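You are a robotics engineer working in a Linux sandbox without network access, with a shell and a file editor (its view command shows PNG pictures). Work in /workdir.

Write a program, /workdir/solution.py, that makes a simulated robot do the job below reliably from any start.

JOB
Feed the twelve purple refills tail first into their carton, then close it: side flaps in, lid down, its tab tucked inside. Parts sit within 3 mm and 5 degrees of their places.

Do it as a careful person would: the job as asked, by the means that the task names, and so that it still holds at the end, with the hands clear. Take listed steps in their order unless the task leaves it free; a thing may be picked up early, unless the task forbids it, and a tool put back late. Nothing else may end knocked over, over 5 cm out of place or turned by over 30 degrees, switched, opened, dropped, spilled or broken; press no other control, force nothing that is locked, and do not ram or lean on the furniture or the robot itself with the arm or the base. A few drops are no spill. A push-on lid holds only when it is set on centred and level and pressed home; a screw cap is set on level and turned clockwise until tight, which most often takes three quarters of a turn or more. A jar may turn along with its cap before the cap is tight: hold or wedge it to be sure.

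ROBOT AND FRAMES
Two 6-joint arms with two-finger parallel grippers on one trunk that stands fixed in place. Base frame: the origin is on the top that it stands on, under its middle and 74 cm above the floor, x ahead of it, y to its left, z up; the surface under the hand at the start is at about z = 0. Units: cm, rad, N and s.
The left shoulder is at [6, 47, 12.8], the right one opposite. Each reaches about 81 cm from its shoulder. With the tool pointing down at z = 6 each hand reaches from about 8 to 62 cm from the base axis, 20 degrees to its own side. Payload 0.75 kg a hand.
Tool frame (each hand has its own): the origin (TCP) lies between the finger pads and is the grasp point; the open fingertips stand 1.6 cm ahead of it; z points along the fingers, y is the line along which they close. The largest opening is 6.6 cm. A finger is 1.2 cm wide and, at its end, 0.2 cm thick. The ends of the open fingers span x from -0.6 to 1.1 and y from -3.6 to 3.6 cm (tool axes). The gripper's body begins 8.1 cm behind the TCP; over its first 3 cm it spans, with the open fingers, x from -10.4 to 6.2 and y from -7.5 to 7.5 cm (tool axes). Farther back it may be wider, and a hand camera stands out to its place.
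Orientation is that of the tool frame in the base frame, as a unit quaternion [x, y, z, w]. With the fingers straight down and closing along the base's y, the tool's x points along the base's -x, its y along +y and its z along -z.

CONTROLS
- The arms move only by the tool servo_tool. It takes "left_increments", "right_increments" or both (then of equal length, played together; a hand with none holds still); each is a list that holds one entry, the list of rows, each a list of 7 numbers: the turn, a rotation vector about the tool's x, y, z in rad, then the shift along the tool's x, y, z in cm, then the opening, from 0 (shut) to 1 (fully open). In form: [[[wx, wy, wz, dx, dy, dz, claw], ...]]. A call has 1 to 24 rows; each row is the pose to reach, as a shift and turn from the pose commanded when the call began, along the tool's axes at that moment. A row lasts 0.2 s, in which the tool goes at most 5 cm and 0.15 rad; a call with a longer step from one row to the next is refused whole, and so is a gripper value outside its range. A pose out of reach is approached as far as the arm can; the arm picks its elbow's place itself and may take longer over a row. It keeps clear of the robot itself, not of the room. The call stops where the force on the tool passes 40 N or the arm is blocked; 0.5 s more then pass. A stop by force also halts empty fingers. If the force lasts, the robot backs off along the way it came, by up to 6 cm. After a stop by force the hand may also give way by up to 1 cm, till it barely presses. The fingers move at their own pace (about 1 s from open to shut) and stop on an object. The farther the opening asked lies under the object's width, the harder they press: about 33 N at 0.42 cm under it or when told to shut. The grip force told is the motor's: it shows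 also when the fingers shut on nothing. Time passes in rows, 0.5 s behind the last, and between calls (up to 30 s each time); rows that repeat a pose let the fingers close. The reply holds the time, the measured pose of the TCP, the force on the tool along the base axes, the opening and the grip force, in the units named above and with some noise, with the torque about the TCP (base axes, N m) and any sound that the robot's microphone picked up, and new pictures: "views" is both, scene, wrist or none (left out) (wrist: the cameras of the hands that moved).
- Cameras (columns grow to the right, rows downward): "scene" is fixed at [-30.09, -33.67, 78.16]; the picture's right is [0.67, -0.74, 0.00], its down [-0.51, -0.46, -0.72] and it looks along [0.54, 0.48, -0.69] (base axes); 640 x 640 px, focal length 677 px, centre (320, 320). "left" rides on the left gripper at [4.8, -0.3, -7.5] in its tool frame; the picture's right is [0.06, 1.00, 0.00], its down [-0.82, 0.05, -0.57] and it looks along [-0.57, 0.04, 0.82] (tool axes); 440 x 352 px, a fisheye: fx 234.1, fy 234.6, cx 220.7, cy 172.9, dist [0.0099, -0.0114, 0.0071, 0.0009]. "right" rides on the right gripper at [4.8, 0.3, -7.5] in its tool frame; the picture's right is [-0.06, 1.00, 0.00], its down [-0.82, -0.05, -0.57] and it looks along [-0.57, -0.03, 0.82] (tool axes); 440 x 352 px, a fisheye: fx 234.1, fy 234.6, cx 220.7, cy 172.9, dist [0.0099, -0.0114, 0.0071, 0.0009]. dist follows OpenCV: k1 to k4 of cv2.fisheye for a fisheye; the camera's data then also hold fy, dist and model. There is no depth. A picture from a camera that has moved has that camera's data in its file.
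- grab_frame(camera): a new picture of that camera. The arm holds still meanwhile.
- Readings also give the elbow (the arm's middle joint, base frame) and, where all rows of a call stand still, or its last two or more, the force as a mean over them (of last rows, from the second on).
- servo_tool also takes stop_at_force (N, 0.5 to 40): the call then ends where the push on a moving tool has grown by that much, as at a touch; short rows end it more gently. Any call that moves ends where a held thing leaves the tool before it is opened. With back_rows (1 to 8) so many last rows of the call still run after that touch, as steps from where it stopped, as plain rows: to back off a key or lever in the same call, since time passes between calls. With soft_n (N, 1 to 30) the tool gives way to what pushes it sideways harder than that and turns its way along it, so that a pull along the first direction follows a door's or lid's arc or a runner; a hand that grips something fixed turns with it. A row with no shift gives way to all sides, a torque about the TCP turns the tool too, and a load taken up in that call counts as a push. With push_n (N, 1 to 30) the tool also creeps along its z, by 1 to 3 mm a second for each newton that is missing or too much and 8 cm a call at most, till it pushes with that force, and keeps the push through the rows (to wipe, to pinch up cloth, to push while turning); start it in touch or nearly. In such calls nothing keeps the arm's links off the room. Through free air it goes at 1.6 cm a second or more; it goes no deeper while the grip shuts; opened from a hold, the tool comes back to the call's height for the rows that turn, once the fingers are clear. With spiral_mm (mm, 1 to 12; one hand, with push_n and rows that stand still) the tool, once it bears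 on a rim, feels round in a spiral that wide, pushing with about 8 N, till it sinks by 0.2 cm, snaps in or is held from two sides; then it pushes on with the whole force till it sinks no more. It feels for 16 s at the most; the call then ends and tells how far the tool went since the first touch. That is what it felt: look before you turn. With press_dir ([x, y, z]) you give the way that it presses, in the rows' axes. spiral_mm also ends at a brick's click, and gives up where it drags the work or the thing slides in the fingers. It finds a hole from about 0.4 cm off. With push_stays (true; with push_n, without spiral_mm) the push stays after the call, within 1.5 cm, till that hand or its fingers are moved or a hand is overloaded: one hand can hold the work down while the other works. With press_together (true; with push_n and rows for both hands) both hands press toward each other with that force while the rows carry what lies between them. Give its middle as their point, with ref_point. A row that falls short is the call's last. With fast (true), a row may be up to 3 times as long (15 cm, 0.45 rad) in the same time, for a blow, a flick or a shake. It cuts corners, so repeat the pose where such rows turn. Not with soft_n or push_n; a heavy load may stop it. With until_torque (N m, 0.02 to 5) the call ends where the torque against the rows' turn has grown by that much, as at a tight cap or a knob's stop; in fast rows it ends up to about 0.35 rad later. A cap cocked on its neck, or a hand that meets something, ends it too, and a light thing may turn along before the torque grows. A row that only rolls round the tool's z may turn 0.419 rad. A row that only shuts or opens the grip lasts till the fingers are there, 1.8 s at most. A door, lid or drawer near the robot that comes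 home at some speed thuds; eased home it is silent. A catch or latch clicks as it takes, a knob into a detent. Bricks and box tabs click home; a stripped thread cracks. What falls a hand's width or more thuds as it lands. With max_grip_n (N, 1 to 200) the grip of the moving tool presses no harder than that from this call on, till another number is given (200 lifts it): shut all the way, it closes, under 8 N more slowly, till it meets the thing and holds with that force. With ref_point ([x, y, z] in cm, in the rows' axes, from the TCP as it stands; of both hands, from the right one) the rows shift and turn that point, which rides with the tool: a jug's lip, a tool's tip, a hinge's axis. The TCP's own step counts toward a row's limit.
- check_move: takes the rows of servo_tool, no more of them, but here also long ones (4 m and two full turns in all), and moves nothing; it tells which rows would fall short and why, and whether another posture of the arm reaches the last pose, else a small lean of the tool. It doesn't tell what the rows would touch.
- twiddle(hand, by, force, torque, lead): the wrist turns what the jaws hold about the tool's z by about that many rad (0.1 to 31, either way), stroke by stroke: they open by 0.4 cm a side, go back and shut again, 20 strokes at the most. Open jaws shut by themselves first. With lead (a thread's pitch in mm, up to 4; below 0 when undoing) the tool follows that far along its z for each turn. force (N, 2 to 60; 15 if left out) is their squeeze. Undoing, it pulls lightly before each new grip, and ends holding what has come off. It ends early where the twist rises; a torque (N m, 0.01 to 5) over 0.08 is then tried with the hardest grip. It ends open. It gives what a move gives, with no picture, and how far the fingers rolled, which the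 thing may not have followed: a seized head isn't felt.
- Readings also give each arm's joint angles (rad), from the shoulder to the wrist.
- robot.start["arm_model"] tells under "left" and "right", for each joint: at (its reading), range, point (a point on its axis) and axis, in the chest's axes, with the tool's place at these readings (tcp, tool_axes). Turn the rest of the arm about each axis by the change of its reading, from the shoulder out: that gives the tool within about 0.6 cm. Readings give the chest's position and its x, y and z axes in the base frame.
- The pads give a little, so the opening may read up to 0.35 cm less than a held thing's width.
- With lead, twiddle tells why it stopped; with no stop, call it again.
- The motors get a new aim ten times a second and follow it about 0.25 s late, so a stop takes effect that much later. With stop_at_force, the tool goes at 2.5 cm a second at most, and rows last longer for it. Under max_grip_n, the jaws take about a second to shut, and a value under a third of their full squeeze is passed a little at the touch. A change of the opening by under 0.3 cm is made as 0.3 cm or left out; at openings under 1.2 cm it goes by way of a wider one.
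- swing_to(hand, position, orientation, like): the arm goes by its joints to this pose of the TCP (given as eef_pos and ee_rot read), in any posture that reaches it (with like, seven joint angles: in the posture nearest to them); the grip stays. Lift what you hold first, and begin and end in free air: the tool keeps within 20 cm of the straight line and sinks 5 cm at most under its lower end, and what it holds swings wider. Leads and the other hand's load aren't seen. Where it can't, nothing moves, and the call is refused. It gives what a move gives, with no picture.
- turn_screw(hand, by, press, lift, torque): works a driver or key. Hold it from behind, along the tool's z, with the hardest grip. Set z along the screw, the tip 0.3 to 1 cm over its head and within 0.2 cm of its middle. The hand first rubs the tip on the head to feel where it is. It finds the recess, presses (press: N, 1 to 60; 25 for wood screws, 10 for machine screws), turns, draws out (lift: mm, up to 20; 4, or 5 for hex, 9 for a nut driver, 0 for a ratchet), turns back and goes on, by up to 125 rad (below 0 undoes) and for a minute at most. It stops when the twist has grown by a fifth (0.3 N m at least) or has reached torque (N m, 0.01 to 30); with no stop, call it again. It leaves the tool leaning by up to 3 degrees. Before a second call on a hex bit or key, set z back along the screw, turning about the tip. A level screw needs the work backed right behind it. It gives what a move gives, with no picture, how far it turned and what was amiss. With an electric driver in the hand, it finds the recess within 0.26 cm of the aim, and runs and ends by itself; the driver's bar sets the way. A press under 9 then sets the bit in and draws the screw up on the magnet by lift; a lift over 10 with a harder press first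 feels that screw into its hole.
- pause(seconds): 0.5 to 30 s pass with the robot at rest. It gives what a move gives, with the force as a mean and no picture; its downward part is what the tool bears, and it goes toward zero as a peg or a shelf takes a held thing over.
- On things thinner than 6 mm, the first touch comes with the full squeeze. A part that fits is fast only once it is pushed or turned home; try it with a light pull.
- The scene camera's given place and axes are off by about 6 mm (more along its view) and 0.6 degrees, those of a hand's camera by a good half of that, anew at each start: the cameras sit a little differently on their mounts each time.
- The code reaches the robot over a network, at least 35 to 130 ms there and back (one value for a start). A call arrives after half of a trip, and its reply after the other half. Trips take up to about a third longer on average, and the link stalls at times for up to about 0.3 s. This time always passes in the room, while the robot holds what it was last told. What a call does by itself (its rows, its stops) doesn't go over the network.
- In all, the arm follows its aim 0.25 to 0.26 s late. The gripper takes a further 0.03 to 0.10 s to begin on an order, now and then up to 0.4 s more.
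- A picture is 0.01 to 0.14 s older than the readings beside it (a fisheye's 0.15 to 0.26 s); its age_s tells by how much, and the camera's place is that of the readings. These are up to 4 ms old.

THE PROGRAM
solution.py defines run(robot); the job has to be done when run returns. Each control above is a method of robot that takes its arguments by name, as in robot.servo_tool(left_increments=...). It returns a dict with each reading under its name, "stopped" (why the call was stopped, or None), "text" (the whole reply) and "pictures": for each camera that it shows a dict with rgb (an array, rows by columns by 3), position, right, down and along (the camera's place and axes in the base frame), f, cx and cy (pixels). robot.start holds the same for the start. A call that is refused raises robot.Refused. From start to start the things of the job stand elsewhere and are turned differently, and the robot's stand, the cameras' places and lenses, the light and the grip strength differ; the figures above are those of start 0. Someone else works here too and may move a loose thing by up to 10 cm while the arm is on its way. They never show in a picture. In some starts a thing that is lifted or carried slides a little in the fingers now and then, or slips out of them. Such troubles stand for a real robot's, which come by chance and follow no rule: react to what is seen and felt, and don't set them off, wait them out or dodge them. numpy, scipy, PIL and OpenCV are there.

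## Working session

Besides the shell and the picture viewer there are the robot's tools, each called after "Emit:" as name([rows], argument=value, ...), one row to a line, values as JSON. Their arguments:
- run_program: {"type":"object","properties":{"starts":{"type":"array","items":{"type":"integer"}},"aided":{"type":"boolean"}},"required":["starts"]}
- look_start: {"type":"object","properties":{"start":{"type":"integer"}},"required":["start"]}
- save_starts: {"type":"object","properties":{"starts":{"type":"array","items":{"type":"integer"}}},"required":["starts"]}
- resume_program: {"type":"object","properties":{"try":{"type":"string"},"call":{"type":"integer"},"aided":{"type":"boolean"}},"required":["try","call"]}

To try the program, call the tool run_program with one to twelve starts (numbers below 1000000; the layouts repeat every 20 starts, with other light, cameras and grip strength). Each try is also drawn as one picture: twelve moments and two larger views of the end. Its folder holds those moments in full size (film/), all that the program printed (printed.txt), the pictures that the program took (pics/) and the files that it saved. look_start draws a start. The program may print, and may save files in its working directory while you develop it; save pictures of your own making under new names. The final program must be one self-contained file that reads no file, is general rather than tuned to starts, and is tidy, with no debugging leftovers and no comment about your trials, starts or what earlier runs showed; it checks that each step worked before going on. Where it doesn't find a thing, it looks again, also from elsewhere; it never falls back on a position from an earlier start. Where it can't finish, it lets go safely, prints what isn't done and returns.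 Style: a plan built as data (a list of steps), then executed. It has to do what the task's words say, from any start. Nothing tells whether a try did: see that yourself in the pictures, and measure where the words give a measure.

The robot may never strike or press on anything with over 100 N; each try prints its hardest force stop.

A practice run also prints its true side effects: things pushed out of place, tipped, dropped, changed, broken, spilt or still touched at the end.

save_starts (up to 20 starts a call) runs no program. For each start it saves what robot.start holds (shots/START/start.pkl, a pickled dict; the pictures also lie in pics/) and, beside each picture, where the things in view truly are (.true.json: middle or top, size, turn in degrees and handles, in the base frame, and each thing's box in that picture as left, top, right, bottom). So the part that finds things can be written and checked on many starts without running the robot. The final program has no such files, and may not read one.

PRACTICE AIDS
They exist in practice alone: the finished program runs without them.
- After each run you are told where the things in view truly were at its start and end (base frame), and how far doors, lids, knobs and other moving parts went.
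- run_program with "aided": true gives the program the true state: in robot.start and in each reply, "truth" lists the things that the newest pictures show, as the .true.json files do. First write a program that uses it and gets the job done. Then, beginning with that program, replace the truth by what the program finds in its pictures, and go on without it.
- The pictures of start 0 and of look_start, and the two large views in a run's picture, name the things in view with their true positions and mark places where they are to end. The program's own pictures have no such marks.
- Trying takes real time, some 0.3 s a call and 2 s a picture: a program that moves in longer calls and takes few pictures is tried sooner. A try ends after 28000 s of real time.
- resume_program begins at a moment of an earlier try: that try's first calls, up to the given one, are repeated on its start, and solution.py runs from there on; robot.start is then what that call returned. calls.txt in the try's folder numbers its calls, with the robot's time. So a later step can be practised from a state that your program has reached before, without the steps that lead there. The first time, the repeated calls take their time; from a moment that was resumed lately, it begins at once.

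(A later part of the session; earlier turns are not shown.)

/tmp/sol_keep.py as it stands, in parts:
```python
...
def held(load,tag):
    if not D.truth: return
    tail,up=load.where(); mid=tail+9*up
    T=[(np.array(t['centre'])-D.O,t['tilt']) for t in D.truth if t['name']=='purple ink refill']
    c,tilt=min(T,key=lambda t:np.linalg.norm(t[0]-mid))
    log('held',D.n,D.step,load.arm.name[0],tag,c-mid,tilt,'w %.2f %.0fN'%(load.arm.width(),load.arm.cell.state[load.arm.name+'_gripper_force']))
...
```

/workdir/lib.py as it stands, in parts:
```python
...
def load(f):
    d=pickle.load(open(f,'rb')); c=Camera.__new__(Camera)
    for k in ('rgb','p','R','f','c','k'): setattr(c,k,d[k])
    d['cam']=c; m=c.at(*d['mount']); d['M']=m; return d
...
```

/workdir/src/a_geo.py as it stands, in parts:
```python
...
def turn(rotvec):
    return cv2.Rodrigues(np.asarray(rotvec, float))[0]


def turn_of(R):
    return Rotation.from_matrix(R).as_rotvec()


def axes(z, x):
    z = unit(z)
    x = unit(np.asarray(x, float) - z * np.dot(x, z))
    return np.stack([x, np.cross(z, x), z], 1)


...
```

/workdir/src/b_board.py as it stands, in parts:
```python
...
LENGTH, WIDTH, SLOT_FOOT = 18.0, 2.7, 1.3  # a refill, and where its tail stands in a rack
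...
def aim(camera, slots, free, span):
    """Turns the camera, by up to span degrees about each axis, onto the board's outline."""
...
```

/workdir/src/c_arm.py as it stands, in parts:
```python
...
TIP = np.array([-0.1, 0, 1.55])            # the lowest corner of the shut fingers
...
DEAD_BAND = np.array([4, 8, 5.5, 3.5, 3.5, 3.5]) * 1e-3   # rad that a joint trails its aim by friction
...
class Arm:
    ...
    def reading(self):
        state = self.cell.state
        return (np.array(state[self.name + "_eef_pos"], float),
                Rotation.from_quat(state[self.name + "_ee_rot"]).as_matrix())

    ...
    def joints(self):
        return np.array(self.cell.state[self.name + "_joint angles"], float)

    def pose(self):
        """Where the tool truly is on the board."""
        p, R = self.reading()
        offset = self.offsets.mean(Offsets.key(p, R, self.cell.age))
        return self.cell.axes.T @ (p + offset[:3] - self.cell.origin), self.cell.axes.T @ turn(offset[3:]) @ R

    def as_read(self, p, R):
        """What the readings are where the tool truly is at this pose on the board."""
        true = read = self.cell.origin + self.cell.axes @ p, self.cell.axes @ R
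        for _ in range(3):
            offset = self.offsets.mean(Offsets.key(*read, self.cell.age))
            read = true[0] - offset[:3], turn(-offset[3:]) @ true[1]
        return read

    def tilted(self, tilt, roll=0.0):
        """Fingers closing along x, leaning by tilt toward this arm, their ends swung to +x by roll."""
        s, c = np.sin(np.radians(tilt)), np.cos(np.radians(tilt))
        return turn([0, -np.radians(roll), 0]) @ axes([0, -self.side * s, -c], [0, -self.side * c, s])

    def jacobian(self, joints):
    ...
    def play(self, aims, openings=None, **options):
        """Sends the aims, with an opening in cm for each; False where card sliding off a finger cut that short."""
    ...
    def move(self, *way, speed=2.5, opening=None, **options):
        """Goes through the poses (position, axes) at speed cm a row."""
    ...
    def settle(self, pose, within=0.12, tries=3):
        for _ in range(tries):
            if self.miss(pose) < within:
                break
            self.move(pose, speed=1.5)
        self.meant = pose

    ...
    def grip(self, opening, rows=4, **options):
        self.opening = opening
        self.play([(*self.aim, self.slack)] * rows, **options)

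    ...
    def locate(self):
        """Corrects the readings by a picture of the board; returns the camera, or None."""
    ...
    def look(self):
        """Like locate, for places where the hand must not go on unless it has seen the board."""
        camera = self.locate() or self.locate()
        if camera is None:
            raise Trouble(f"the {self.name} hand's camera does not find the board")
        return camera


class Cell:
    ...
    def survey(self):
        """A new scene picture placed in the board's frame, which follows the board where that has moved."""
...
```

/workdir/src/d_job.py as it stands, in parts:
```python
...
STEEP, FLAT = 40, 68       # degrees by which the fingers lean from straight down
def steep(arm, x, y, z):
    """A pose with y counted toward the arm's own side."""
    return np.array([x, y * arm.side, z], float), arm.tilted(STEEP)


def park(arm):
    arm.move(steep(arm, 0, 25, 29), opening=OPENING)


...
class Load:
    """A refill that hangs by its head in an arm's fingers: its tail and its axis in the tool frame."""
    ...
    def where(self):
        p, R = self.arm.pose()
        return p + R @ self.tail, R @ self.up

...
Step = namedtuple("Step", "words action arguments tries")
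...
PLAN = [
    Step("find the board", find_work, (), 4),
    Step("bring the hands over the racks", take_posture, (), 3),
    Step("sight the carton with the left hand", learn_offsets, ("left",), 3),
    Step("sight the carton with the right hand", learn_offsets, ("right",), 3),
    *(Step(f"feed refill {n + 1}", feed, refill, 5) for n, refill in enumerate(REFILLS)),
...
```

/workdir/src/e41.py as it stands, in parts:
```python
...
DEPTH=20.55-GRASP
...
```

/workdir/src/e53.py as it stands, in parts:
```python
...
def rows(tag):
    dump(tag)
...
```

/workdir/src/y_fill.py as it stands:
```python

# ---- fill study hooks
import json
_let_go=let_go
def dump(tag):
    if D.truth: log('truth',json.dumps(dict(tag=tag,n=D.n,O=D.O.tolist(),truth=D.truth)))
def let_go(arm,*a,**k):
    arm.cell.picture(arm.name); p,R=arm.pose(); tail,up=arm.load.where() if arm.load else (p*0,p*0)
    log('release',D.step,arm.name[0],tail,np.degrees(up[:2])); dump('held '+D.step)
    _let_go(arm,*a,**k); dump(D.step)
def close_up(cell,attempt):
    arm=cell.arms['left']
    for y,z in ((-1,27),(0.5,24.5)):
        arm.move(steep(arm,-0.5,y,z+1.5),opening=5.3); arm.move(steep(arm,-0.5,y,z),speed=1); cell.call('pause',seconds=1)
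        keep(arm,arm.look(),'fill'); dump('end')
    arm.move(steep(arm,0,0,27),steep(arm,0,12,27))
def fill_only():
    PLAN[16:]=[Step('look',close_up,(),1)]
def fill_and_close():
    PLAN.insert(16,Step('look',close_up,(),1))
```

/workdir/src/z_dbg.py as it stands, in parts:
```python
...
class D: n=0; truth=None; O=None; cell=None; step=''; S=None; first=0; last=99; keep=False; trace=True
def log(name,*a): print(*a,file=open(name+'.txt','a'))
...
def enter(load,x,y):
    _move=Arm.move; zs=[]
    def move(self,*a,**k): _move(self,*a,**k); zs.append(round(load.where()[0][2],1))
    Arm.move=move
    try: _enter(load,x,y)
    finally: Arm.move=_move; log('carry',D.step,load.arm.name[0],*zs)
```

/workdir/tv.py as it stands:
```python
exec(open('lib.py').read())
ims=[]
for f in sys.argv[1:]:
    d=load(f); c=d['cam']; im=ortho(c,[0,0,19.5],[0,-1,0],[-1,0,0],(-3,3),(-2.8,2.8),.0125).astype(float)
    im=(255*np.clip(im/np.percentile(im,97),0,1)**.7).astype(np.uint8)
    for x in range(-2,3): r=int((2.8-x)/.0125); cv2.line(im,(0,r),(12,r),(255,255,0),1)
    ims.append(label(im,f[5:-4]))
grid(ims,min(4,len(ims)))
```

View /workdir/v/a.png

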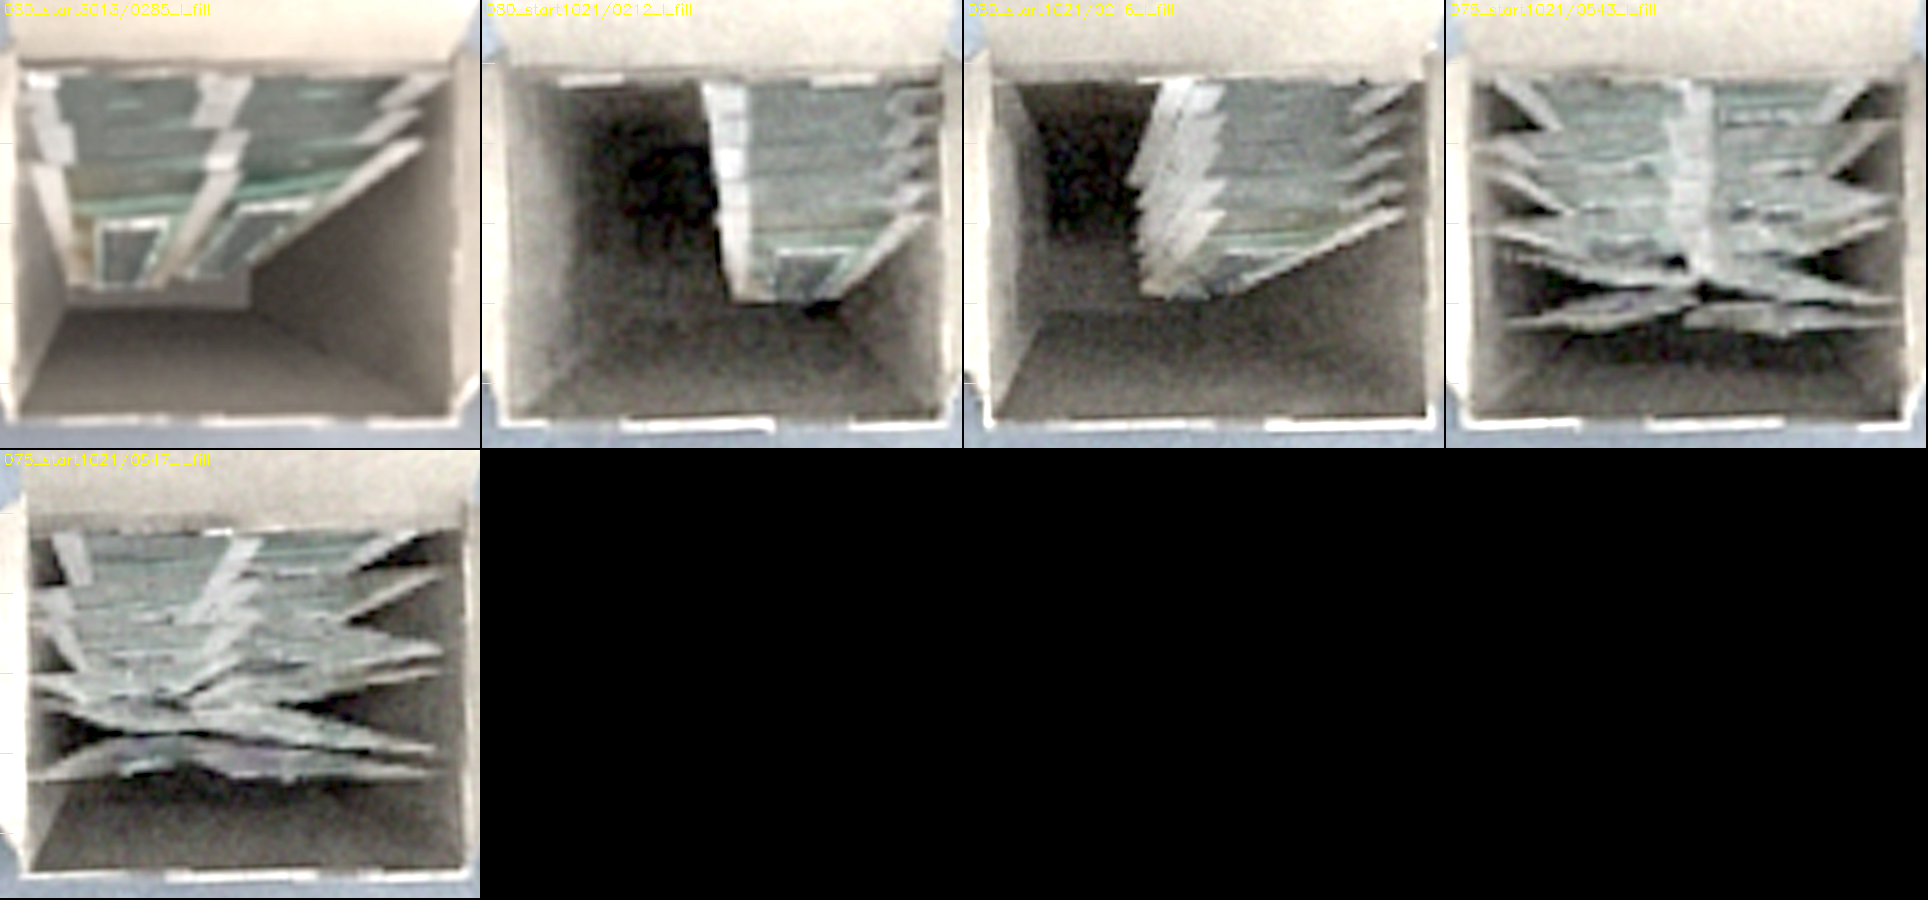

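```bash
cd /workdir && python3 - <<'E'
import glob,re,collections
import numpy as np
res=collections.defaultdict(list)
for f in sorted(glob.glob('runs/0[3-8]*/held.txt')):
    run=f.split('/')[1]; rows=[]
    for l in open(f):
        m=re.match(r'\d+ feed refill (\d+) (\w) (\w+) \[(.*?)\] (\d+)',l)
        if m:
            v=np.array(m.group(4).split(),float); rows.append((int(m.group(1)),m.group(3),v))
    z=[r[2][2] for r in rows]
    if not z: continue
    med=np.median(z)
    bad=[(r[0],r[1],r[2].round(1).tolist()) for r in rows if r[2][2]<med-.22 or abs(r[2][1])>.35]
    res[run.split('start')[1]].append((run[:3],len(rows),bad))
for k,v in res.items():
    b=[(r,x) for r,n,x in v if x]
    print(k,'n=',sum(n for _,n,_ in v),str(b)[:420])
E
```

```text
633 n= 24 [('044', [(1, 'mouth', [-0.5, -0.2, -0.1]), (2, 'mouth', [-0.2, 0.1, -0.0]), (3, 'mouth', [-0.1, 0.1, -0.1]), (3, 'low', [-0.3, -0.4, 1.2]), (4, 'mouth', [-0.6, -0.2, -0.2]), (5, 'mouth', [-0.5, -0.1, -0.2]), (6, 'mouth', [-0.2, 0.1, -0.1]), (7, 'mouth', [-0.1, 0.1, -0.0]), (8, 'mouth', [-0.5, -0.1, -0.2]), (9, 'mouth', [-0.6, -0.2, -0.1]), (10, 'mouth', [-0.2, 0.1, -0.0]), (11, 'mouth', [-0.1, 0.1, 0.0]), (12, 'mout
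1021 n= 127 [('045', [(1, 'mouth', [-0.0, -0.1, -0.1]), (1, 'low', [-0.4, 0.4, 1.0]), (2, 'mouth', [0.1, 0.2, -0.2]), (3, 'mouth', [-0.0, 0.0, -0.0]), (4, 'mouth', [0.0, -0.1, -0.1]), (5, 'mouth', [-0.0, -0.1, -0.2]), (6, 'mouth', [0.0, 0.0, -0.1]), (6, 'low', [-0.5, -0.5, 0.9]), (7, 'mouth', [0.0, 0.2, -0.0]), (8, 'mouth', [0.0, -0.1, -0.0]), (9, 'mouth', [-0.0, -0.1, -0.2]), (10, 'mouth', [-0.0, 0.1, -0.1]), (11, 'mouth', [-0.
1142 n= 24 [('045', [(1, 'mouth', [-0.1, -0.1, -0.2]), (2, 'mouth', [-0.0, 0.2, -0.2]), (3, 'mouth', [-0.0, 0.1, -0.1]), (4, 'mouth', [0.0, -0.2, -0.2]), (5, 'mouth', [0.0, -0.0, -0.2]), (6, 'mouth', [-0.0, 0.1, -0.2]), (7, 'mouth', [-0.0, 0.1, -0.2]), (7, 'low', [-0.2, -0.5, 1.0]), (8, 'mouth', [0.0, -0.2, -0.2]), (8, 'low', [-0.2, 0.4, 1.2]), (9, 'mouth', [-0.0, -0.1, -0.1]), (10, 'mouth', [-0.1, 0.1, -0.2]), (11, 'mouth', [-
1263 n= 24 [('045', [(1, 'mouth', [0.0, -0.2, -0.5]), (2, 'mouth', [-0.1, 0.2, -0.2]), (3, 'mouth', [-0.1, 0.1, -0.2]), (4, 'mouth', [0.1, -0.1, -0.2]), (5, 'mouth', [0.1, -0.1, -0.2]), (5, 'low', [-0.4, 0.4, 0.7]), (6, 'mouth', [0.0, 0.1, -0.2]), (6, 'low', [-0.2, -0.4, 1.1]), (7, 'mouth', [-0.1, 0.1, -0.1]), (7, 'low', [-0.5, -0.4, 1.1]), (8, 'mouth', [0.1, -0.1, -0.2]), (9, 'mouth', [0.1, -0.2, -0.3]), (10, 'mouth', [-0.0, 0
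1384 n= 59 [('045', [(1, 'mouth', [-0.1, -0.1, -0.2]), (2, 'mouth', [-0.0, 0.0, -0.3]), (3, 'mouth', [-0.0, 0.1, -0.1]), (4, 'mouth', [-0.0, -0.1, -0.2]), (5, 'mouth', [0.0, -0.1, -0.1]), (6, 'mouth', [-0.0, 0.0, -0.1]), (6, 'low', [-0.6, -0.4, 1.0]), (7, 'mouth', [-0.0, 0.1, -0.1]), (7, 'low', [-0.4, -0.4, 1.2]), (8, 'mouth', [0.0, -0.2, -0.2]), (9, 'mouth', [-0.0, -0.1, -0.1]), (10, 'mouth', [-0.0, 0.0, -0.1]), (10, 'low', [-
1505 n= 24 [('045', [(1, 'mouth', [-0.1, -0.1, -0.1]), (2, 'mouth', [-0.1, 0.1, -0.2]), (3, 'mouth', [-0.1, 0.2, -0.2]), (4, 'mouth', [-0.1, -0.1, -0.2]), (5, 'mouth', [-0.2, -0.1, -0.1]), (6, 'mouth', [-0.1, 0.1, -0.2]), (7, 'mouth', [-0.2, 0.1, -0.2]), (8, 'mouth', [-0.1, -0.2, -0.0]), (9, 'mouth', [-0.1, -0.1, -0.1]), (10, 'mouth', [-0.2, 0.0, -0.2]), (11, 'mouth', [-0.1, 0.0, -0.1]), (12, 'mouth', [-0.1, -0.1, -0.1])])]
1626 n= 49 [('045', [(1, 'mouth', [-0.1, -0.2, -0.1]), (2, 'mouth', [-0.0, 0.3, -0.2]), (3, 'mouth', [-0.1, 0.1, -0.1]), (3, 'low', [-0.4, -0.4, 0.8]), (4, 'mouth', [-0.1, -0.2, -0.2]), (5, 'mouth', [-0.0, -0.2, -0.1]), (6, 'mouth', [-0.1, 0.0, -0.2]), (6, 'low', [-0.3, -0.4, 1.0]), (7, 'mouth', [-0.1, 0.1, -0.2]), (8, 'mouth', [-0.1, -0.1, -0.2]), (9, 'mouth', [-0.0, -0.1, -0.0]), (10, 'mouth', [-0.0, 0.1, -0.1]), (10, 'low', 
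1747 n= 49 [('045', [(8, 'low', [-0.1, 0.4, 1.5]), (9, 'low', [0.3, 0.5, 1.3]), (10, 'low', [-0.2, -0.4, 0.9]), (11, 'mouth', [-0.1, 0.0, -0.4])]), ('048', [(1, 'mouth', [0.0, -0.2, -0.1]), (2, 'mouth', [-0.1, 0.1, -0.1]), (3, 'mouth', [-0.0, 0.1, -0.1]), (4, 'mouth', [0.0, -0.1, -0.1]), (5, 'mouth', [0.0, -0.1, -0.1]), (6, 'mouth', [-0.0, 0.1, -0.1]), (7, 'mouth', [-0.0, 0.1, -0.1]), (8, 'mouth', [0.0, -0.1, -0.2]), (8, 'low',
1868 n= 24 [('045', [(1, 'mouth', [-0.1, -0.2, -0.6]), (2, 'mouth', [-0.1, 0.1, -0.2]), (3, 'mouth', [-0.1, 0.1, -0.6]), (4, 'mouth', [-0.0, -0.2, -0.3]), (5, 'mouth', [-0.1, -0.2, -0.3]), (6, 'mouth', [-0.2, 0.1, -0.2]), (6, 'low', [-0.2, -0.5, 1.3]), (7, 'mouth', [-0.2, 0.2, -0.1]), (8, 'mouth', [-0.0, -0.2, -0.2]), (9, 'mouth', [-0.0, -0.2, -0.2]), (10, 'mouth', [-0.1, 0.0, -0.2]), (11, 'mouth', [-0.1, 0.0, -0.4]), (12, 'mou
1989 n= 34 [('045', [(10, 'low', [-0.2, -0.7, 1.0]), (11, 'low', [-0.1, -0.5, 1.2])])]
2110 n= 24 [('045', [(1, 'mouth', [0.1, -0.1, -0.2]), (2, 'mouth', [-0.1, 0.2, -0.2]), (3, 'mouth', [-0.1, 0.1, -0.3]), (3, 'low', [-0.3, -0.6, 1.2]), (4, 'mouth', [0.1, -0.1, -0.2]), (5, 'mouth', [0.0, -0.1, -0.1]), (6, 'mouth', [-0.2, 0.2, -0.1]), (7, 'mouth', [-0.2, 0.1, -0.1]), (8, 'mouth', [0.0, -0.1, -0.1]), (8, 'low', [-0.2, 0.4, 1.0]), (9, 'mouth', [0.1, 0.0, -0.1]), (9, 'low', [-0.3, 0.4, 1.2]), (10, 'mouth', [-0.1, 0.
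2231 n= 24 [('045', [(1, 'mouth', [-0.1, -0.2, -0.2]), (2, 'mouth', [-0.1, 0.1, -0.2]), (3, 'mouth', [-0.0, 0.1, -0.4]), (4, 'mouth', [-0.2, -0.1, -0.2]), (5, 'mouth', [-0.2, -0.0, -0.1]), (6, 'mouth', [-0.1, 0.2, -0.5]), (7, 'mouth', [-0.0, 0.2, -0.2]), (8, 'mouth', [-0.1, -0.0, -0.2]), (9, 'mouth', [-0.1, -0.1, -0.2]), (10, 'mouth', [-0.1, 0.1, -0.2]), (10, 'low', [-0.4, -0.4, 1.2]), (11, 'mouth', [-0.1, 0.2, -0.2]), (11, 'lo
2352 n= 24 [('045', [(1, 'mouth', [-0.0, -0.2, -0.2]), (2, 'mouth', [-0.1, 0.0, -0.2]), (3, 'mouth', [-0.0, 0.1, -0.2]), (4, 'mouth', [0.0, -0.2, -0.1]), (5, 'mouth', [0.0, -0.2, -0.2]), (6, 'mouth', [-0.0, 0.1, -0.3]), (7, 'mouth', [-0.0, 0.1, -0.1]), (8, 'mouth', [0.0, -0.2, -0.1]), (9, 'mouth', [-0.0, -0.0, -0.1]), (10, 'mouth', [-0.1, 0.1, -0.2]), (11, 'mouth', [-0.1, 0.0, -0.2]), (12, 'mouth', [0.0, -0.0, -0.1])])]
3013 n= 155 [('048', [(1, 'mouth', [-0.0, -0.1, -0.2]), (2, 'mouth', [-0.0, 0.1, -0.0]), (3, 'mouth', [-0.0, 0.0, -0.1]), (4, 'mouth', [0.0, -0.2, -0.4]), (4, 'low', [-0.2, 0.4, 0.6]), (5, 'mouth', [0.0, -0.2, -0.2]), (6, 'mouth', [-0.1, 0.1, -0.1]), (7, 'mouth', [-0.0, 0.0, -0.3]), (8, 'mouth', [0.0, -0.2, -0.2]), (8, 'low', [-0.2, 0.4, 1.0]), (9, 'mouth', [0.0, -0.0, -0.1]), (9, 'low', [-0.3, 0.5, 1.0]), (10, 'mouth', [-0.1, 0
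3136 n= 48 [('048', [(1, 'mouth', [-0.0, -0.1, -0.2]), (2, 'mouth', [-0.3, 0.2, -0.2]), (3, 'mouth', [-0.2, 0.1, -0.2]), (3, 'low', [-0.3, -0.4, 1.4]), (4, 'mouth', [0.0, -0.1, -0.2]), (5, 'mouth', [-0.1, -0.0, -0.2]), (6, 'mouth', [-0.2, 0.2, -0.2]), (7, 'mouth', [-0.3, 0.1, -0.2]), (7, 'low', [-0.3, -0.4, 1.3]), (8, 'mouth', [0.0, -0.1, -0.4]), (9, 'mouth', [-0.0, -0.2, -0.1]), (9, 'low', [-0.3, 0.4, 0.6]), (10, 'mouth', [-0.
```

```bash
cd /workdir && python3 - <<'E'
import glob,re,collections
import numpy as np
res=collections.defaultdict(list)
for f in sorted(glob.glob('runs/0[3-8]*/held.txt')):
    run=f.split('/')[1]
    for l in open(f):
        m=re.match(r'\d+ feed refill (\d+) (\w) mouth \[(.*?)\] (\d+)',l)
        if m: res[run.split('start')[1]].append(float(m.group(3).split()[2]))
for k,v in res.items():
    v=np.array(v); print(k,len(v),'med %.2f'%np.median(v),np.sort(v[v<np.median(v)-.17]).round(1).tolist())
E
```

```text
633 12 med -0.10 []
1021 103 med -0.11 []
1142 12 med -0.17 []
1263 12 med -0.18 [-0.5]
1384 47 med -0.17 [-0.4, -0.4]
1505 12 med -0.15 []
1626 25 med -0.13 []
1747 25 med -0.13 [-0.4]
1868 12 med -0.22 [-0.6, -0.6, -0.4]
1989 19 med -0.12 []
2110 12 med -0.11 [-0.3]
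2231 12 med -0.17 [-0.5, -0.4]
2352 12 med -0.15 []
3013 104 med -0.16 [-0.6, -0.6, -0.4, -0.4, -0.4, -0.4, -0.4]
3136 24 med -0.17 [-0.4]
```

```bash
cd /workdir && cat > src/e58.py <<'E'
GRASP=19.35; DEPTH=20.55-GRASP; SIDE=1.18; VEE=0.0
def _pose(self, tail, lean=0.0, twist=0.0):
    R = turn([0,0,np.radians(twist)]) @ turn([0, np.radians(lean), 0]) @ axes([0, 0, 1], [0, 1, 0]) @ axes(self.up, self.arm.tilted(STEEP)[1]).T
    return np.asarray(tail, float) - R @ self.tail, R
Load.pose=_pose
def pick(arm):
    slot = next((slot for slot in arm.cell.slots if slot[1] * arm.side > 0), None)
    x, y = slot[0], abs(slot[1])
    over, head = steep(arm, x, y + 0.85, 22.3), steep(arm, x, y + 0.85, GRASP)
    arm.move(steep(arm, x, y, 26), over, opening=2.6)
    arm.cell.survey()
    arm.look()
    arm.settle(over, 0.3, 1)
    arm.move(head, speed=1.2)
    arm.settle(head, 0.15, 2)
    arm.look()
    arm.grip(0, 5)
    arm.load = Load(arm, slot)
    p, R = arm.pose()
    arm.load.depth = SLOT_FOOT+LENGTH-(p+R@TIP)[2]
    arm.cell.slots.remove(slot)
    arm.move((p + [0, 0, 6], R), speed=1.2)
def approach(arm, aim, back):
    p,R=aim; back=arm.cell.axes@back
    slack=-DEAD_BAND*np.sign(np.linalg.solve(arm.jacobian(arm.joints()),np.r_[back,0,0,0]))
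    arm.play([(p+t*back,R,slack) for t in (.5,1,1,*np.linspace(.9,0,10),0,0)])
def aim_tail(load, goal, lean, twist, room):
    arm=load.arm; out=-arm.side
    back=np.array([.45+room,-.2*out,1.6]); short=np.array([min(.15,room),-.1*out,.15]); keep=False
    lead=getattr(arm,'lead',None)
    for i in range(9):
        if lead is None:
            p,R=arm.reading(); lead=arm.aim[0]-p,arm.aim[1]@R.T
        if keep: aim=arm.aim[0]+arm.cell.axes@gap*.8,arm.aim[1]
        else:
            p,R=arm.as_read(*load.pose(goal+short,lean,twist)); aim=p+lead[0],lead[1]@R
        approach(arm,aim,back); lead=None
        if i==0: arm.locate()
        tail,up=load.where(); gap=goal-tail
        off=np.degrees(turn_of(load.pose(goal,lean,twist)[1]@arm.pose()[1].T))
        log('creep',D.step,arm.name[0],i,'keep' if keep else 'new ',gap,off)
        keep=(abs(off)<[.3,.35,.6]).all() or i>=3
        if keep and (abs(gap)<[.04,.05,.12]).all(): break
    p,R=arm.reading(); arm.lead=arm.aim[0]-p,arm.aim[1]@R.T
def lower(load, x, y, corner):
    n=int(D.step.split()[-1])-1
    arm = load.arm; height=corner-LENGTH+load.depth; lean=-LEANS[n]
    mouth, room, out = load.where()[0][0], min(.45,2.1-x), np.sign(y)
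    low=x+room; twist=VEE*out*(1 if n%2==0 else -1)
    middle = mouth + (low - mouth) * (0.5 if low > mouth else 0.3)
    arm.move(load.pose([mouth, 0.85 * out, 17]), load.pose([middle, 0.95 * out, 14],.25*lean),
             load.pose([low, 1.0 * out, 8],.7*lean), load.pose([low, 1.0 * out, height + 1.2], lean,twist), speed=0.8)
    arm.locate()
    aim_tail(load,np.array([x,SIDE*out,height]),lean,twist,room)
def _lg(arm, tight):
    arm.load = None
    arm.grip(0.8)
    p, R = arm.pose()
    arm.move((p + [0, 0, 2.0], R), speed=1)
    arm.move(steep(arm, 0, 0, 26))
    arm.locate()
    arm.move(steep(arm, 0, 12, 27))
_let_go=_lg
def feed(cell, attempt, hand, mouth, place, height):
    arm = cell.arms[hand]
    for other in cell.arms.values():
        if other is not arm and abs(other.pose()[0][1]) < 22:
            park(other)
    pick(arm)
    enter(arm.load, mouth, -0.6 * arm.side)
    lower(arm.load, place, -1.22 * arm.side, height)
    let_go(arm, False)
    if any(t['name']=='purple ink refill' and t['tilt']<87 and np.cos(np.radians(t['yaw']))<0 and abs(t['centre'][1]-D.O[1])<4 for t in D.truth): raise KeyboardInterrupt
_run2=run
def run(robot):
    try: _run2(robot)
    except KeyboardInterrupt: print('toppled back at',D.step)
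XS=[-1.6+.675*(n//2)+.275*(n%2) for n in range(12)]
LEANS=[1.5,1.7,1.8]+[2.0]*7+[2.3,2.4]
CORNERS=[20.3,20.3,20.0]+[19.75]*7+[19.85,20.1]
def plan():
    PLAN[4:16]=[Step(f"feed refill {n + 1}", feed, (("left","right","right","left")[n%4], min(1.55,max(0.2,XS[n]+.5)), XS[n], CORNERS[n]), 1) for n in range(12)]
plan()
def put_back(arm): pass
fill_only()
E
cat > fc.py <<'E'
import sys,json,numpy as np
def pack(j):
    O=np.array(j['O']); R=[]
    for t in j['truth']:
        if t['name']=='purple ink refill' and abs(t['centre'][1]-O[1])<4:
            yaw=(t['yaw']+90)%180-90
            R.append((*(np.array(t['centre'])-O),(90-t['tilt'])*np.sign(np.cos(np.radians(t['yaw']+180))),yaw))
    return sorted(R,key=lambda r:r[0])
def top(j):
    O=np.array(j['O']); s=''
    for t in j['truth']:
        if t['name'].endswith('refill carton'): s+='c%.1f,%.1f '%tuple((np.array(t['centre'])-O)[:2])
        if t['name'].endswith('lid'): s+='t%.1f,%.1f '%tuple((np.array(t['pivot'])-O-[2.1,0,0])[:2])
    return s
f=lambda r:'%.1f,%.1f|%d%+d%s'%(r[0],abs(r[1]),r[3],r[4],'^%.1f'%(r[2]-10.5) if r[2]>10.7 else '')
def fmt(j):
    R=pack(j); return top(j)+'L '+' '.join(f(r) for r in R if r[1]<0)+' R '+' '.join(f(r) for r in R if r[1]>=0)
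if __name__=='__main__':
    mode=sys.argv[1]
    for d in sys.argv[2:]:
        J=[json.loads(l) for l in open(d+'/truth.txt')]; print(d[5:])
        if mode=='land':
            rel=[l.split(' ',3)[3].strip() for l in open(d+'/release.txt')]
            H=[i for i,j in enumerate(J) if j['tag'].startswith('held')]
            for i,r in zip(H,rel):
                h=max(pack(J[i]),key=lambda r:r[2]); a=[q for q in pack(J[i+1]) if q[1]*h[1]>0]
                print(' ',r,f(h),'->',f(a[-1]) if a else '',top(J[i]))
        elif mode=='steps':
            for j in J:
                if not j['tag'].startswith('held'): print(' ',j['tag'].replace('feed refill ',''),fmt(j))
        else:
            for tag in mode.split(','):
                K=[j for j in J if j['tag']==tag]
                if K: print(' ',tag,fmt(K[-1]))
E
./mk.sh a_geo.py b_board.py c_arm.py d_job.py z_dbg.py y_fill.py e58.py
```

```text
(no output)
```

Emit:
run_program(starts=[1021,1384], aided=true)

```text
start 1021: the program ran to its end; ended at 608 s after 390 calls; force stops 0; side effects: none; picture: runs/081_start1021/film.png
truly, at the start (base frame, cm): purple ink refill middle [14.8, 14.0, 10.3], turned 180.0 degrees; purple ink refill middle [22.8, 14.0, 10.3], turned 180.0 degrees; purple ink refill middle [14.8, 18.5, 10.3], turned 180.0 degrees; purple ink refill middle [22.8, 18.5, 10.3], turned 180.0 degrees; purple ink refill middle [14.8, 23.0, 10.3], turned 180.0 degrees; purple ink refill middle [22.8, 23.0, 10.3], turned 180.0 degrees; purple ink refill middle [14.8, -13.0, 10.3], turned 180.0 degrees; purple ink refill middle [22.8, -13.0, 10.3], turned 180.0 degrees; purple ink refill middle [14.8, -17.5, 10.3], turned 180.0 degrees; purple ink refill middle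 [22.8, -17.5, 10.3], turned 180.0 degrees; purple ink refill middle [14.8, -22.0, 10.3], turned 180.0 degrees; purple ink refill middle [22.8, -22.0, 10.3], turned 180.0 degrees; purple ink carton tuck tab middle [23.4, 0.5, 24.1], turned to 12.0 degrees (shut 100.0, open 0.0); purple ink carton lid middle [22.0, 0.5, 21.7], turned to 122.0 degrees (shut 0.0, open 150.0); purple ink carton left flap middle [19.0, 3.6, 21.1], turned to 112.0 degrees (shut 0.0, open 140.0); purple ink carton right flap middle [19.0, -2.7, 21.0], turned to 118.0 degrees (shut 0.0, open 140.0)
truly, at the end (base frame, cm): purple ink refill middle [19.5, -0.8, 10.5], turned 7.0 degrees; purple ink refill middle [20.3, -0.8, 10.5], turned 1.0 degrees; purple ink refill middle [18.2, -0.8, 10.5], turned 7.0 degrees; purple ink refill middle [18.8, -0.7, 10.5], turned -5.0 degrees; purple ink refill middle [16.9, -0.7, 10.5], turned 42.0 degrees; purple ink refill middle [17.6, -0.8, 10.5], turned -4.0 degrees; purple ink refill middle [19.4, 1.7, 10.5], turned 5.0 degrees; purple ink refill middle [20.0, 1.7, 10.5], turned -1.0 degrees; purple ink refill middle [18.3, 1.7, 10.5], turned 0.0 degrees; purple ink refill middle [18.8, 1.6, 10.5], turned -7.0 degrees; purple ink refill middle [17.1, 1.7, 10.5], turned 0.0 degrees; purple ink refill middle [17.6, 1.7, 10.5], turned -11.0 degrees; purple ink carton left flap middle [19.0, 3.5, 21.1], turned to 112.0 degrees (shut 0.0, open 140.0); purple ink carton tuck tab middle [23.4, 0.5, 24.2], turned to 12.0 degrees (shut 100.0, open 0.0); purple ink carton lid middle [22.1, 0.5, 21.7], turned to 120.5 degrees (shut 0.0, open 150.0); purple ink carton right flap middle [19.0, -2.7, 21.0], turned to 118.1 degrees (shut 0.0, open 140.0)
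truly, parts that move: purple ink carton tuck tab turns from 100 (shut) to 0 (open) degrees: 12 at the start, 12 to 12 on the way, 12 at the end; purple ink carton lid turns from 0 (shut) to 150 (open) degrees: 122 at the start, 120.5 to 122 on the way, 120.5 at the end; purple ink carton left flap turns from 0 (shut) to 140 (open) degrees: 112 at the start, 112 to 112 on the way, 112 at the end; purple ink carton right flap turns from 0 (shut) to 140 (open) degrees: 118 at the start, 118 to 118.1 on the way, 118.1 at the end
Done: twelve refills are in the carton, and it is closed.
lef 112 lid 120.5 rig 118.1 tuc 12 [2.1 0. ]

start 1384: the program ran to its end; ended at 607 s after 391 calls; force stops 0; side effects: none; picture: runs/081_start1384/film.png
truly, at the start (base frame, cm): purple ink refill middle [14.8, 14.0, 10.3], turned -180.0 degrees; purple ink refill middle [22.8, 14.0, 10.3], turned -180.0 degrees; purple ink refill middle [14.8, 18.5, 10.3], turned -180.0 degrees; purple ink refill middle [22.8, 18.5, 10.3], turned -180.0 degrees; purple ink refill middle [14.8, 23.0, 10.3], turned -180.0 degrees; purple ink refill middle [22.8, 23.0, 10.3], turned -180.0 degrees; purple ink refill middle [14.8, -13.0, 10.3], turned -180.0 degrees; purple ink refill middle [22.8, -13.0, 10.3], turned -180.0 degrees; purple ink refill middle [14.8, -17.5, 10.3], turned -180.0 degrees; purple ink refill middle [22.8, -17.5, 10.3], turned -180.0 degrees; purple ink refill middle [14.8, -22.0, 10.3], turned -180.0 degrees; purple ink refill middle [22.8, -22.0, 10.3], turned -180.0 degrees; purple ink carton tuck tab middle [23.4, 0.5, 24.1], turned to 12.0 degrees (shut 100.0, open 0.0); purple ink carton lid middle [22.0, 0.5, 21.7], turned to 122.0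 degrees (shut 0.0, open 150.0); purple ink carton right flap middle [19.0, -2.7, 21.0], turned to 118.0 degrees (shut 0.0, open 140.0); purple ink carton left flap middle [18.9, 3.6, 21.1], turned to 112.0 degrees (shut 0.0, open 140.0)
truly, at the end (base frame, cm): purple ink refill middle [19.4, -0.7, 10.5], turned 1.0 degrees; purple ink refill middle [20.3, -0.7, 10.5], turned 0.0 degrees; purple ink refill middle [18.1, -0.7, 10.5], turned 1.0 degrees; purple ink refill middle [18.7, -0.7, 10.5], turned -10.0 degrees; purple ink refill middle [16.9, -0.7, 10.5], turned 5.0 degrees; purple ink refill middle [17.6, -0.6, 10.5], turned -5.0 degrees; purple ink refill middle [19.4, 1.8, 10.5], turned 7.0 degrees; purple ink refill middle [19.9, 1.7, 10.5], turned 3.0 degrees; purple ink refill middle [18.2, 1.8, 10.5], turned 2.0 degrees; purple ink refill middle [18.8, 1.8, 10.5], turned -1.0 degrees; purple ink refill middle [17.0, 1.8, 10.5], turned 5.0 degrees; purple ink refill middle [17.6, 1.8, 10.5], turned -7.0 degrees; purple ink carton left flap middle [19.0, 3.6, 21.1], turned to 112.0 degrees (shut 0.0, open 140.0); purple ink carton tuck tab middle [23.5, 0.6, 24.1], turned to 12.0 degrees (shut 100.0, open 0.0); purple ink carton lid middle [22.1, 0.6, 21.7], turned to 122.5 degrees (shut 0.0, open 150.0); purple ink carton right flap middle [19.0, -2.6, 21.0], turned to 118.1 degrees (shut 0.0, open 140.0)
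truly, parts that move: purple ink carton tuck tab turns from 100 (shut) to 0 (open) degrees: 12 at the start, 12 to 12 on the way, 12 at the end; purple ink carton lid turns from 0 (shut) to 150 (open) degrees: 122 at the start, 120.4 to 122.5 on the way, 122.5 at the end; purple ink carton right flap turns from 0 (shut) to 140 (open) degrees: 118 at the start, 118 to 118.1 on the way, 118.1 at the end; purple ink carton left flap turns from 0 (shut) to 140 (open) degrees: 112 at the start, 112 to 112 on the way, 112 at the end
Done: twelve refills are in the carton, and it is closed.
lef 112 lid 122.5 rig 118.1 tuc 12 [2.1 0.1]
```

```bash
cd /workdir && python3 fc.py land runs/081_*; python3 fc.py end runs/081_*; python3 tv.py runs/081_*/*_l_fill.pkl
```

```text
081_start1021
  l [-1.57 -1.21  3.84] [-1.76 -0.14] -1.9,1.2|2+9^2.3 -> -1.9,1.1|2+0 t-0.1,0.0 
  r [-1.3   1.2   3.84] [-1.67 -0.16] -1.7,1.2|2+4^2.2 -> -1.7,1.3|1+0 t-0.1,0.0 
  r [-0.96  1.21  3.29] [-1.85  0.2 ] -1.3,1.3|2+3^1.7 -> -0.9,1.3|0+0 t-0.1,0.1 
  l [-0.63 -1.17  3.19] [-1.74  0.23] -0.9,1.2|2-3^1.6 -> -1.0,1.2|2+0 t-0.1,0.1 
  l [-0.23 -1.16  2.6 ] [-2.16 -0.11] -0.6,1.2|2-6^1.1 -> -0.6,1.2|2+1 t-0.1,0.0 
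  r [-0.    1.22  3.  ] [-1.98  0.14] -0.4,1.2|2-1^1.5 -> -0.5,1.3|2+0 t-0.1,0.0 c0.0,0.0 
  r [0.42 1.16 3.11] [-2.06 -0.04] 0.0,1.1|2+2^1.6 -> 0.0,1.1|2+0 t-0.1,0.0 c0.0,0.0 
  l [ 0.66 -1.2   3.29] [-1.89  0.08] 0.4,1.2|2+0^1.8 -> 0.2,1.2|2+0 t-0.1,0.0 c0.0,0.0 
  l [ 1.07 -1.16  2.72] [-1.98 -0.2 ] 0.8,1.2|2-8^1.2 -> 0.7,1.3|3+1 t-0.1,-0.1 c0.0,0.0 
  r [1.37 1.16 2.94] [-1.95  0.07] 1.0,1.1|2+3^1.4 -> 0.8,1.1|3+0 t-0.1,-0.1 c0.0,0.0 
  r [1.77 1.17 2.71] [-2.14  0.3 ] 1.4,1.1|2+2^1.2 -> 1.2,1.2|2+0 t-0.0,0.0 c0.1,0.0 
  l [ 2.07 -1.23  3.32] [-2.4  -0.05] 1.7,1.2|2-9^1.8 -> 1.5,1.3|3+1 t-0.0,0.0 c0.1,0.0 
081_start1384
  l [-1.56 -1.15  3.59] [-1.42  0.  ] -1.7,1.3|2-18^2.0 -> -1.9,1.3|2+1 t-0.1,-0.1 
  r [-1.3   1.17  3.5 ] [-1.83  0.21] -1.7,1.4|2+0^2.0 -> -1.5,1.3|0+0 t-0.1,0.1 
  r [-0.91  1.14  2.84] [-1.67  0.09] -1.2,1.3|2+5^1.4 -> -1.3,1.3|2+0 t-0.1,0.1 
  l [-0.65 -1.2   3.22] [-1.84 -0.07] -0.9,1.3|2+0^1.6 -> -1.0,1.2|2+0 t-0.1,-0.1 
  l [-0.28 -1.21  3.16] [-1.89  0.18] -0.6,1.2|2-13^1.6 -> -0.7,1.3|2+1 t-0.1,-0.1 
  r [0.06 1.2  3.26] [-2.05  0.12] -0.3,1.3|2-3^1.6 -> -0.3,1.3|1+0 t-0.1,0.1 c0.0,0.1 
  r [0.39 1.17 2.98] [-2.26 -0.23] -0.1,1.2|2+10^1.4 -> 0.0,1.2|3+4 t-0.1,0.1 c0.0,0.1 
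  l [ 0.7  -1.2   2.69] [-2.15 -0.06] 0.4,1.3|2-7^1.1 -> 0.4,1.3|2+0 t-0.1,-0.1 c0.0,0.0 
  l [ 1.14 -1.2   2.85] [-1.88  0.14] 0.9,1.2|2-16^1.2 -> 0.9,1.3|2+0 t-0.1,-0.1 c0.0,0.0 
  r [1.35 1.21 3.2 ] [-1.78  0.16] 1.0,1.2|2+2^1.5 -> 0.8,1.2|3+0 t-0.1,0.0 c0.0,0.0 
  r [1.68 1.21 2.75] [-2.42 -0.08] 1.2,1.2|2+5^1.3 -> 1.1,1.2|2+3 t-0.0,0.1 c0.1,0.1 
  l [ 2.05 -1.17  3.11] [-2.51 -0.  ] 1.7,1.1|3-1^1.6 -> 1.5,1.2|3+0 t-0.0,0.1 c0.1,0.1 
081_start1021
  end t-0.0,0.0 L -1.9,1.2|0+42 -1.2,1.3|1-4 -0.6,1.3|1+7 0.0,1.2|1-5 0.7,1.3|1+7 1.5,1.3|3+1 R -1.7,1.2|0+0 -1.2,1.2|0-11 -0.5,1.2|1+0 0.0,1.1|1-7 0.6,1.2|1+5 1.2,1.2|1-1
081_start1384
  end t-0.0,0.1 L -1.9,1.2|0+5 -1.2,1.1|1-5 -0.7,1.2|1+1 -0.1,1.2|2-10 0.6,1.2|2+1 1.5,1.2|3+0 R -1.8,1.3|1+5 -1.2,1.3|1-7 -0.6,1.3|2+2 0.0,1.3|2-1 0.6,1.3|2+7 1.1,1.2|2+3
```

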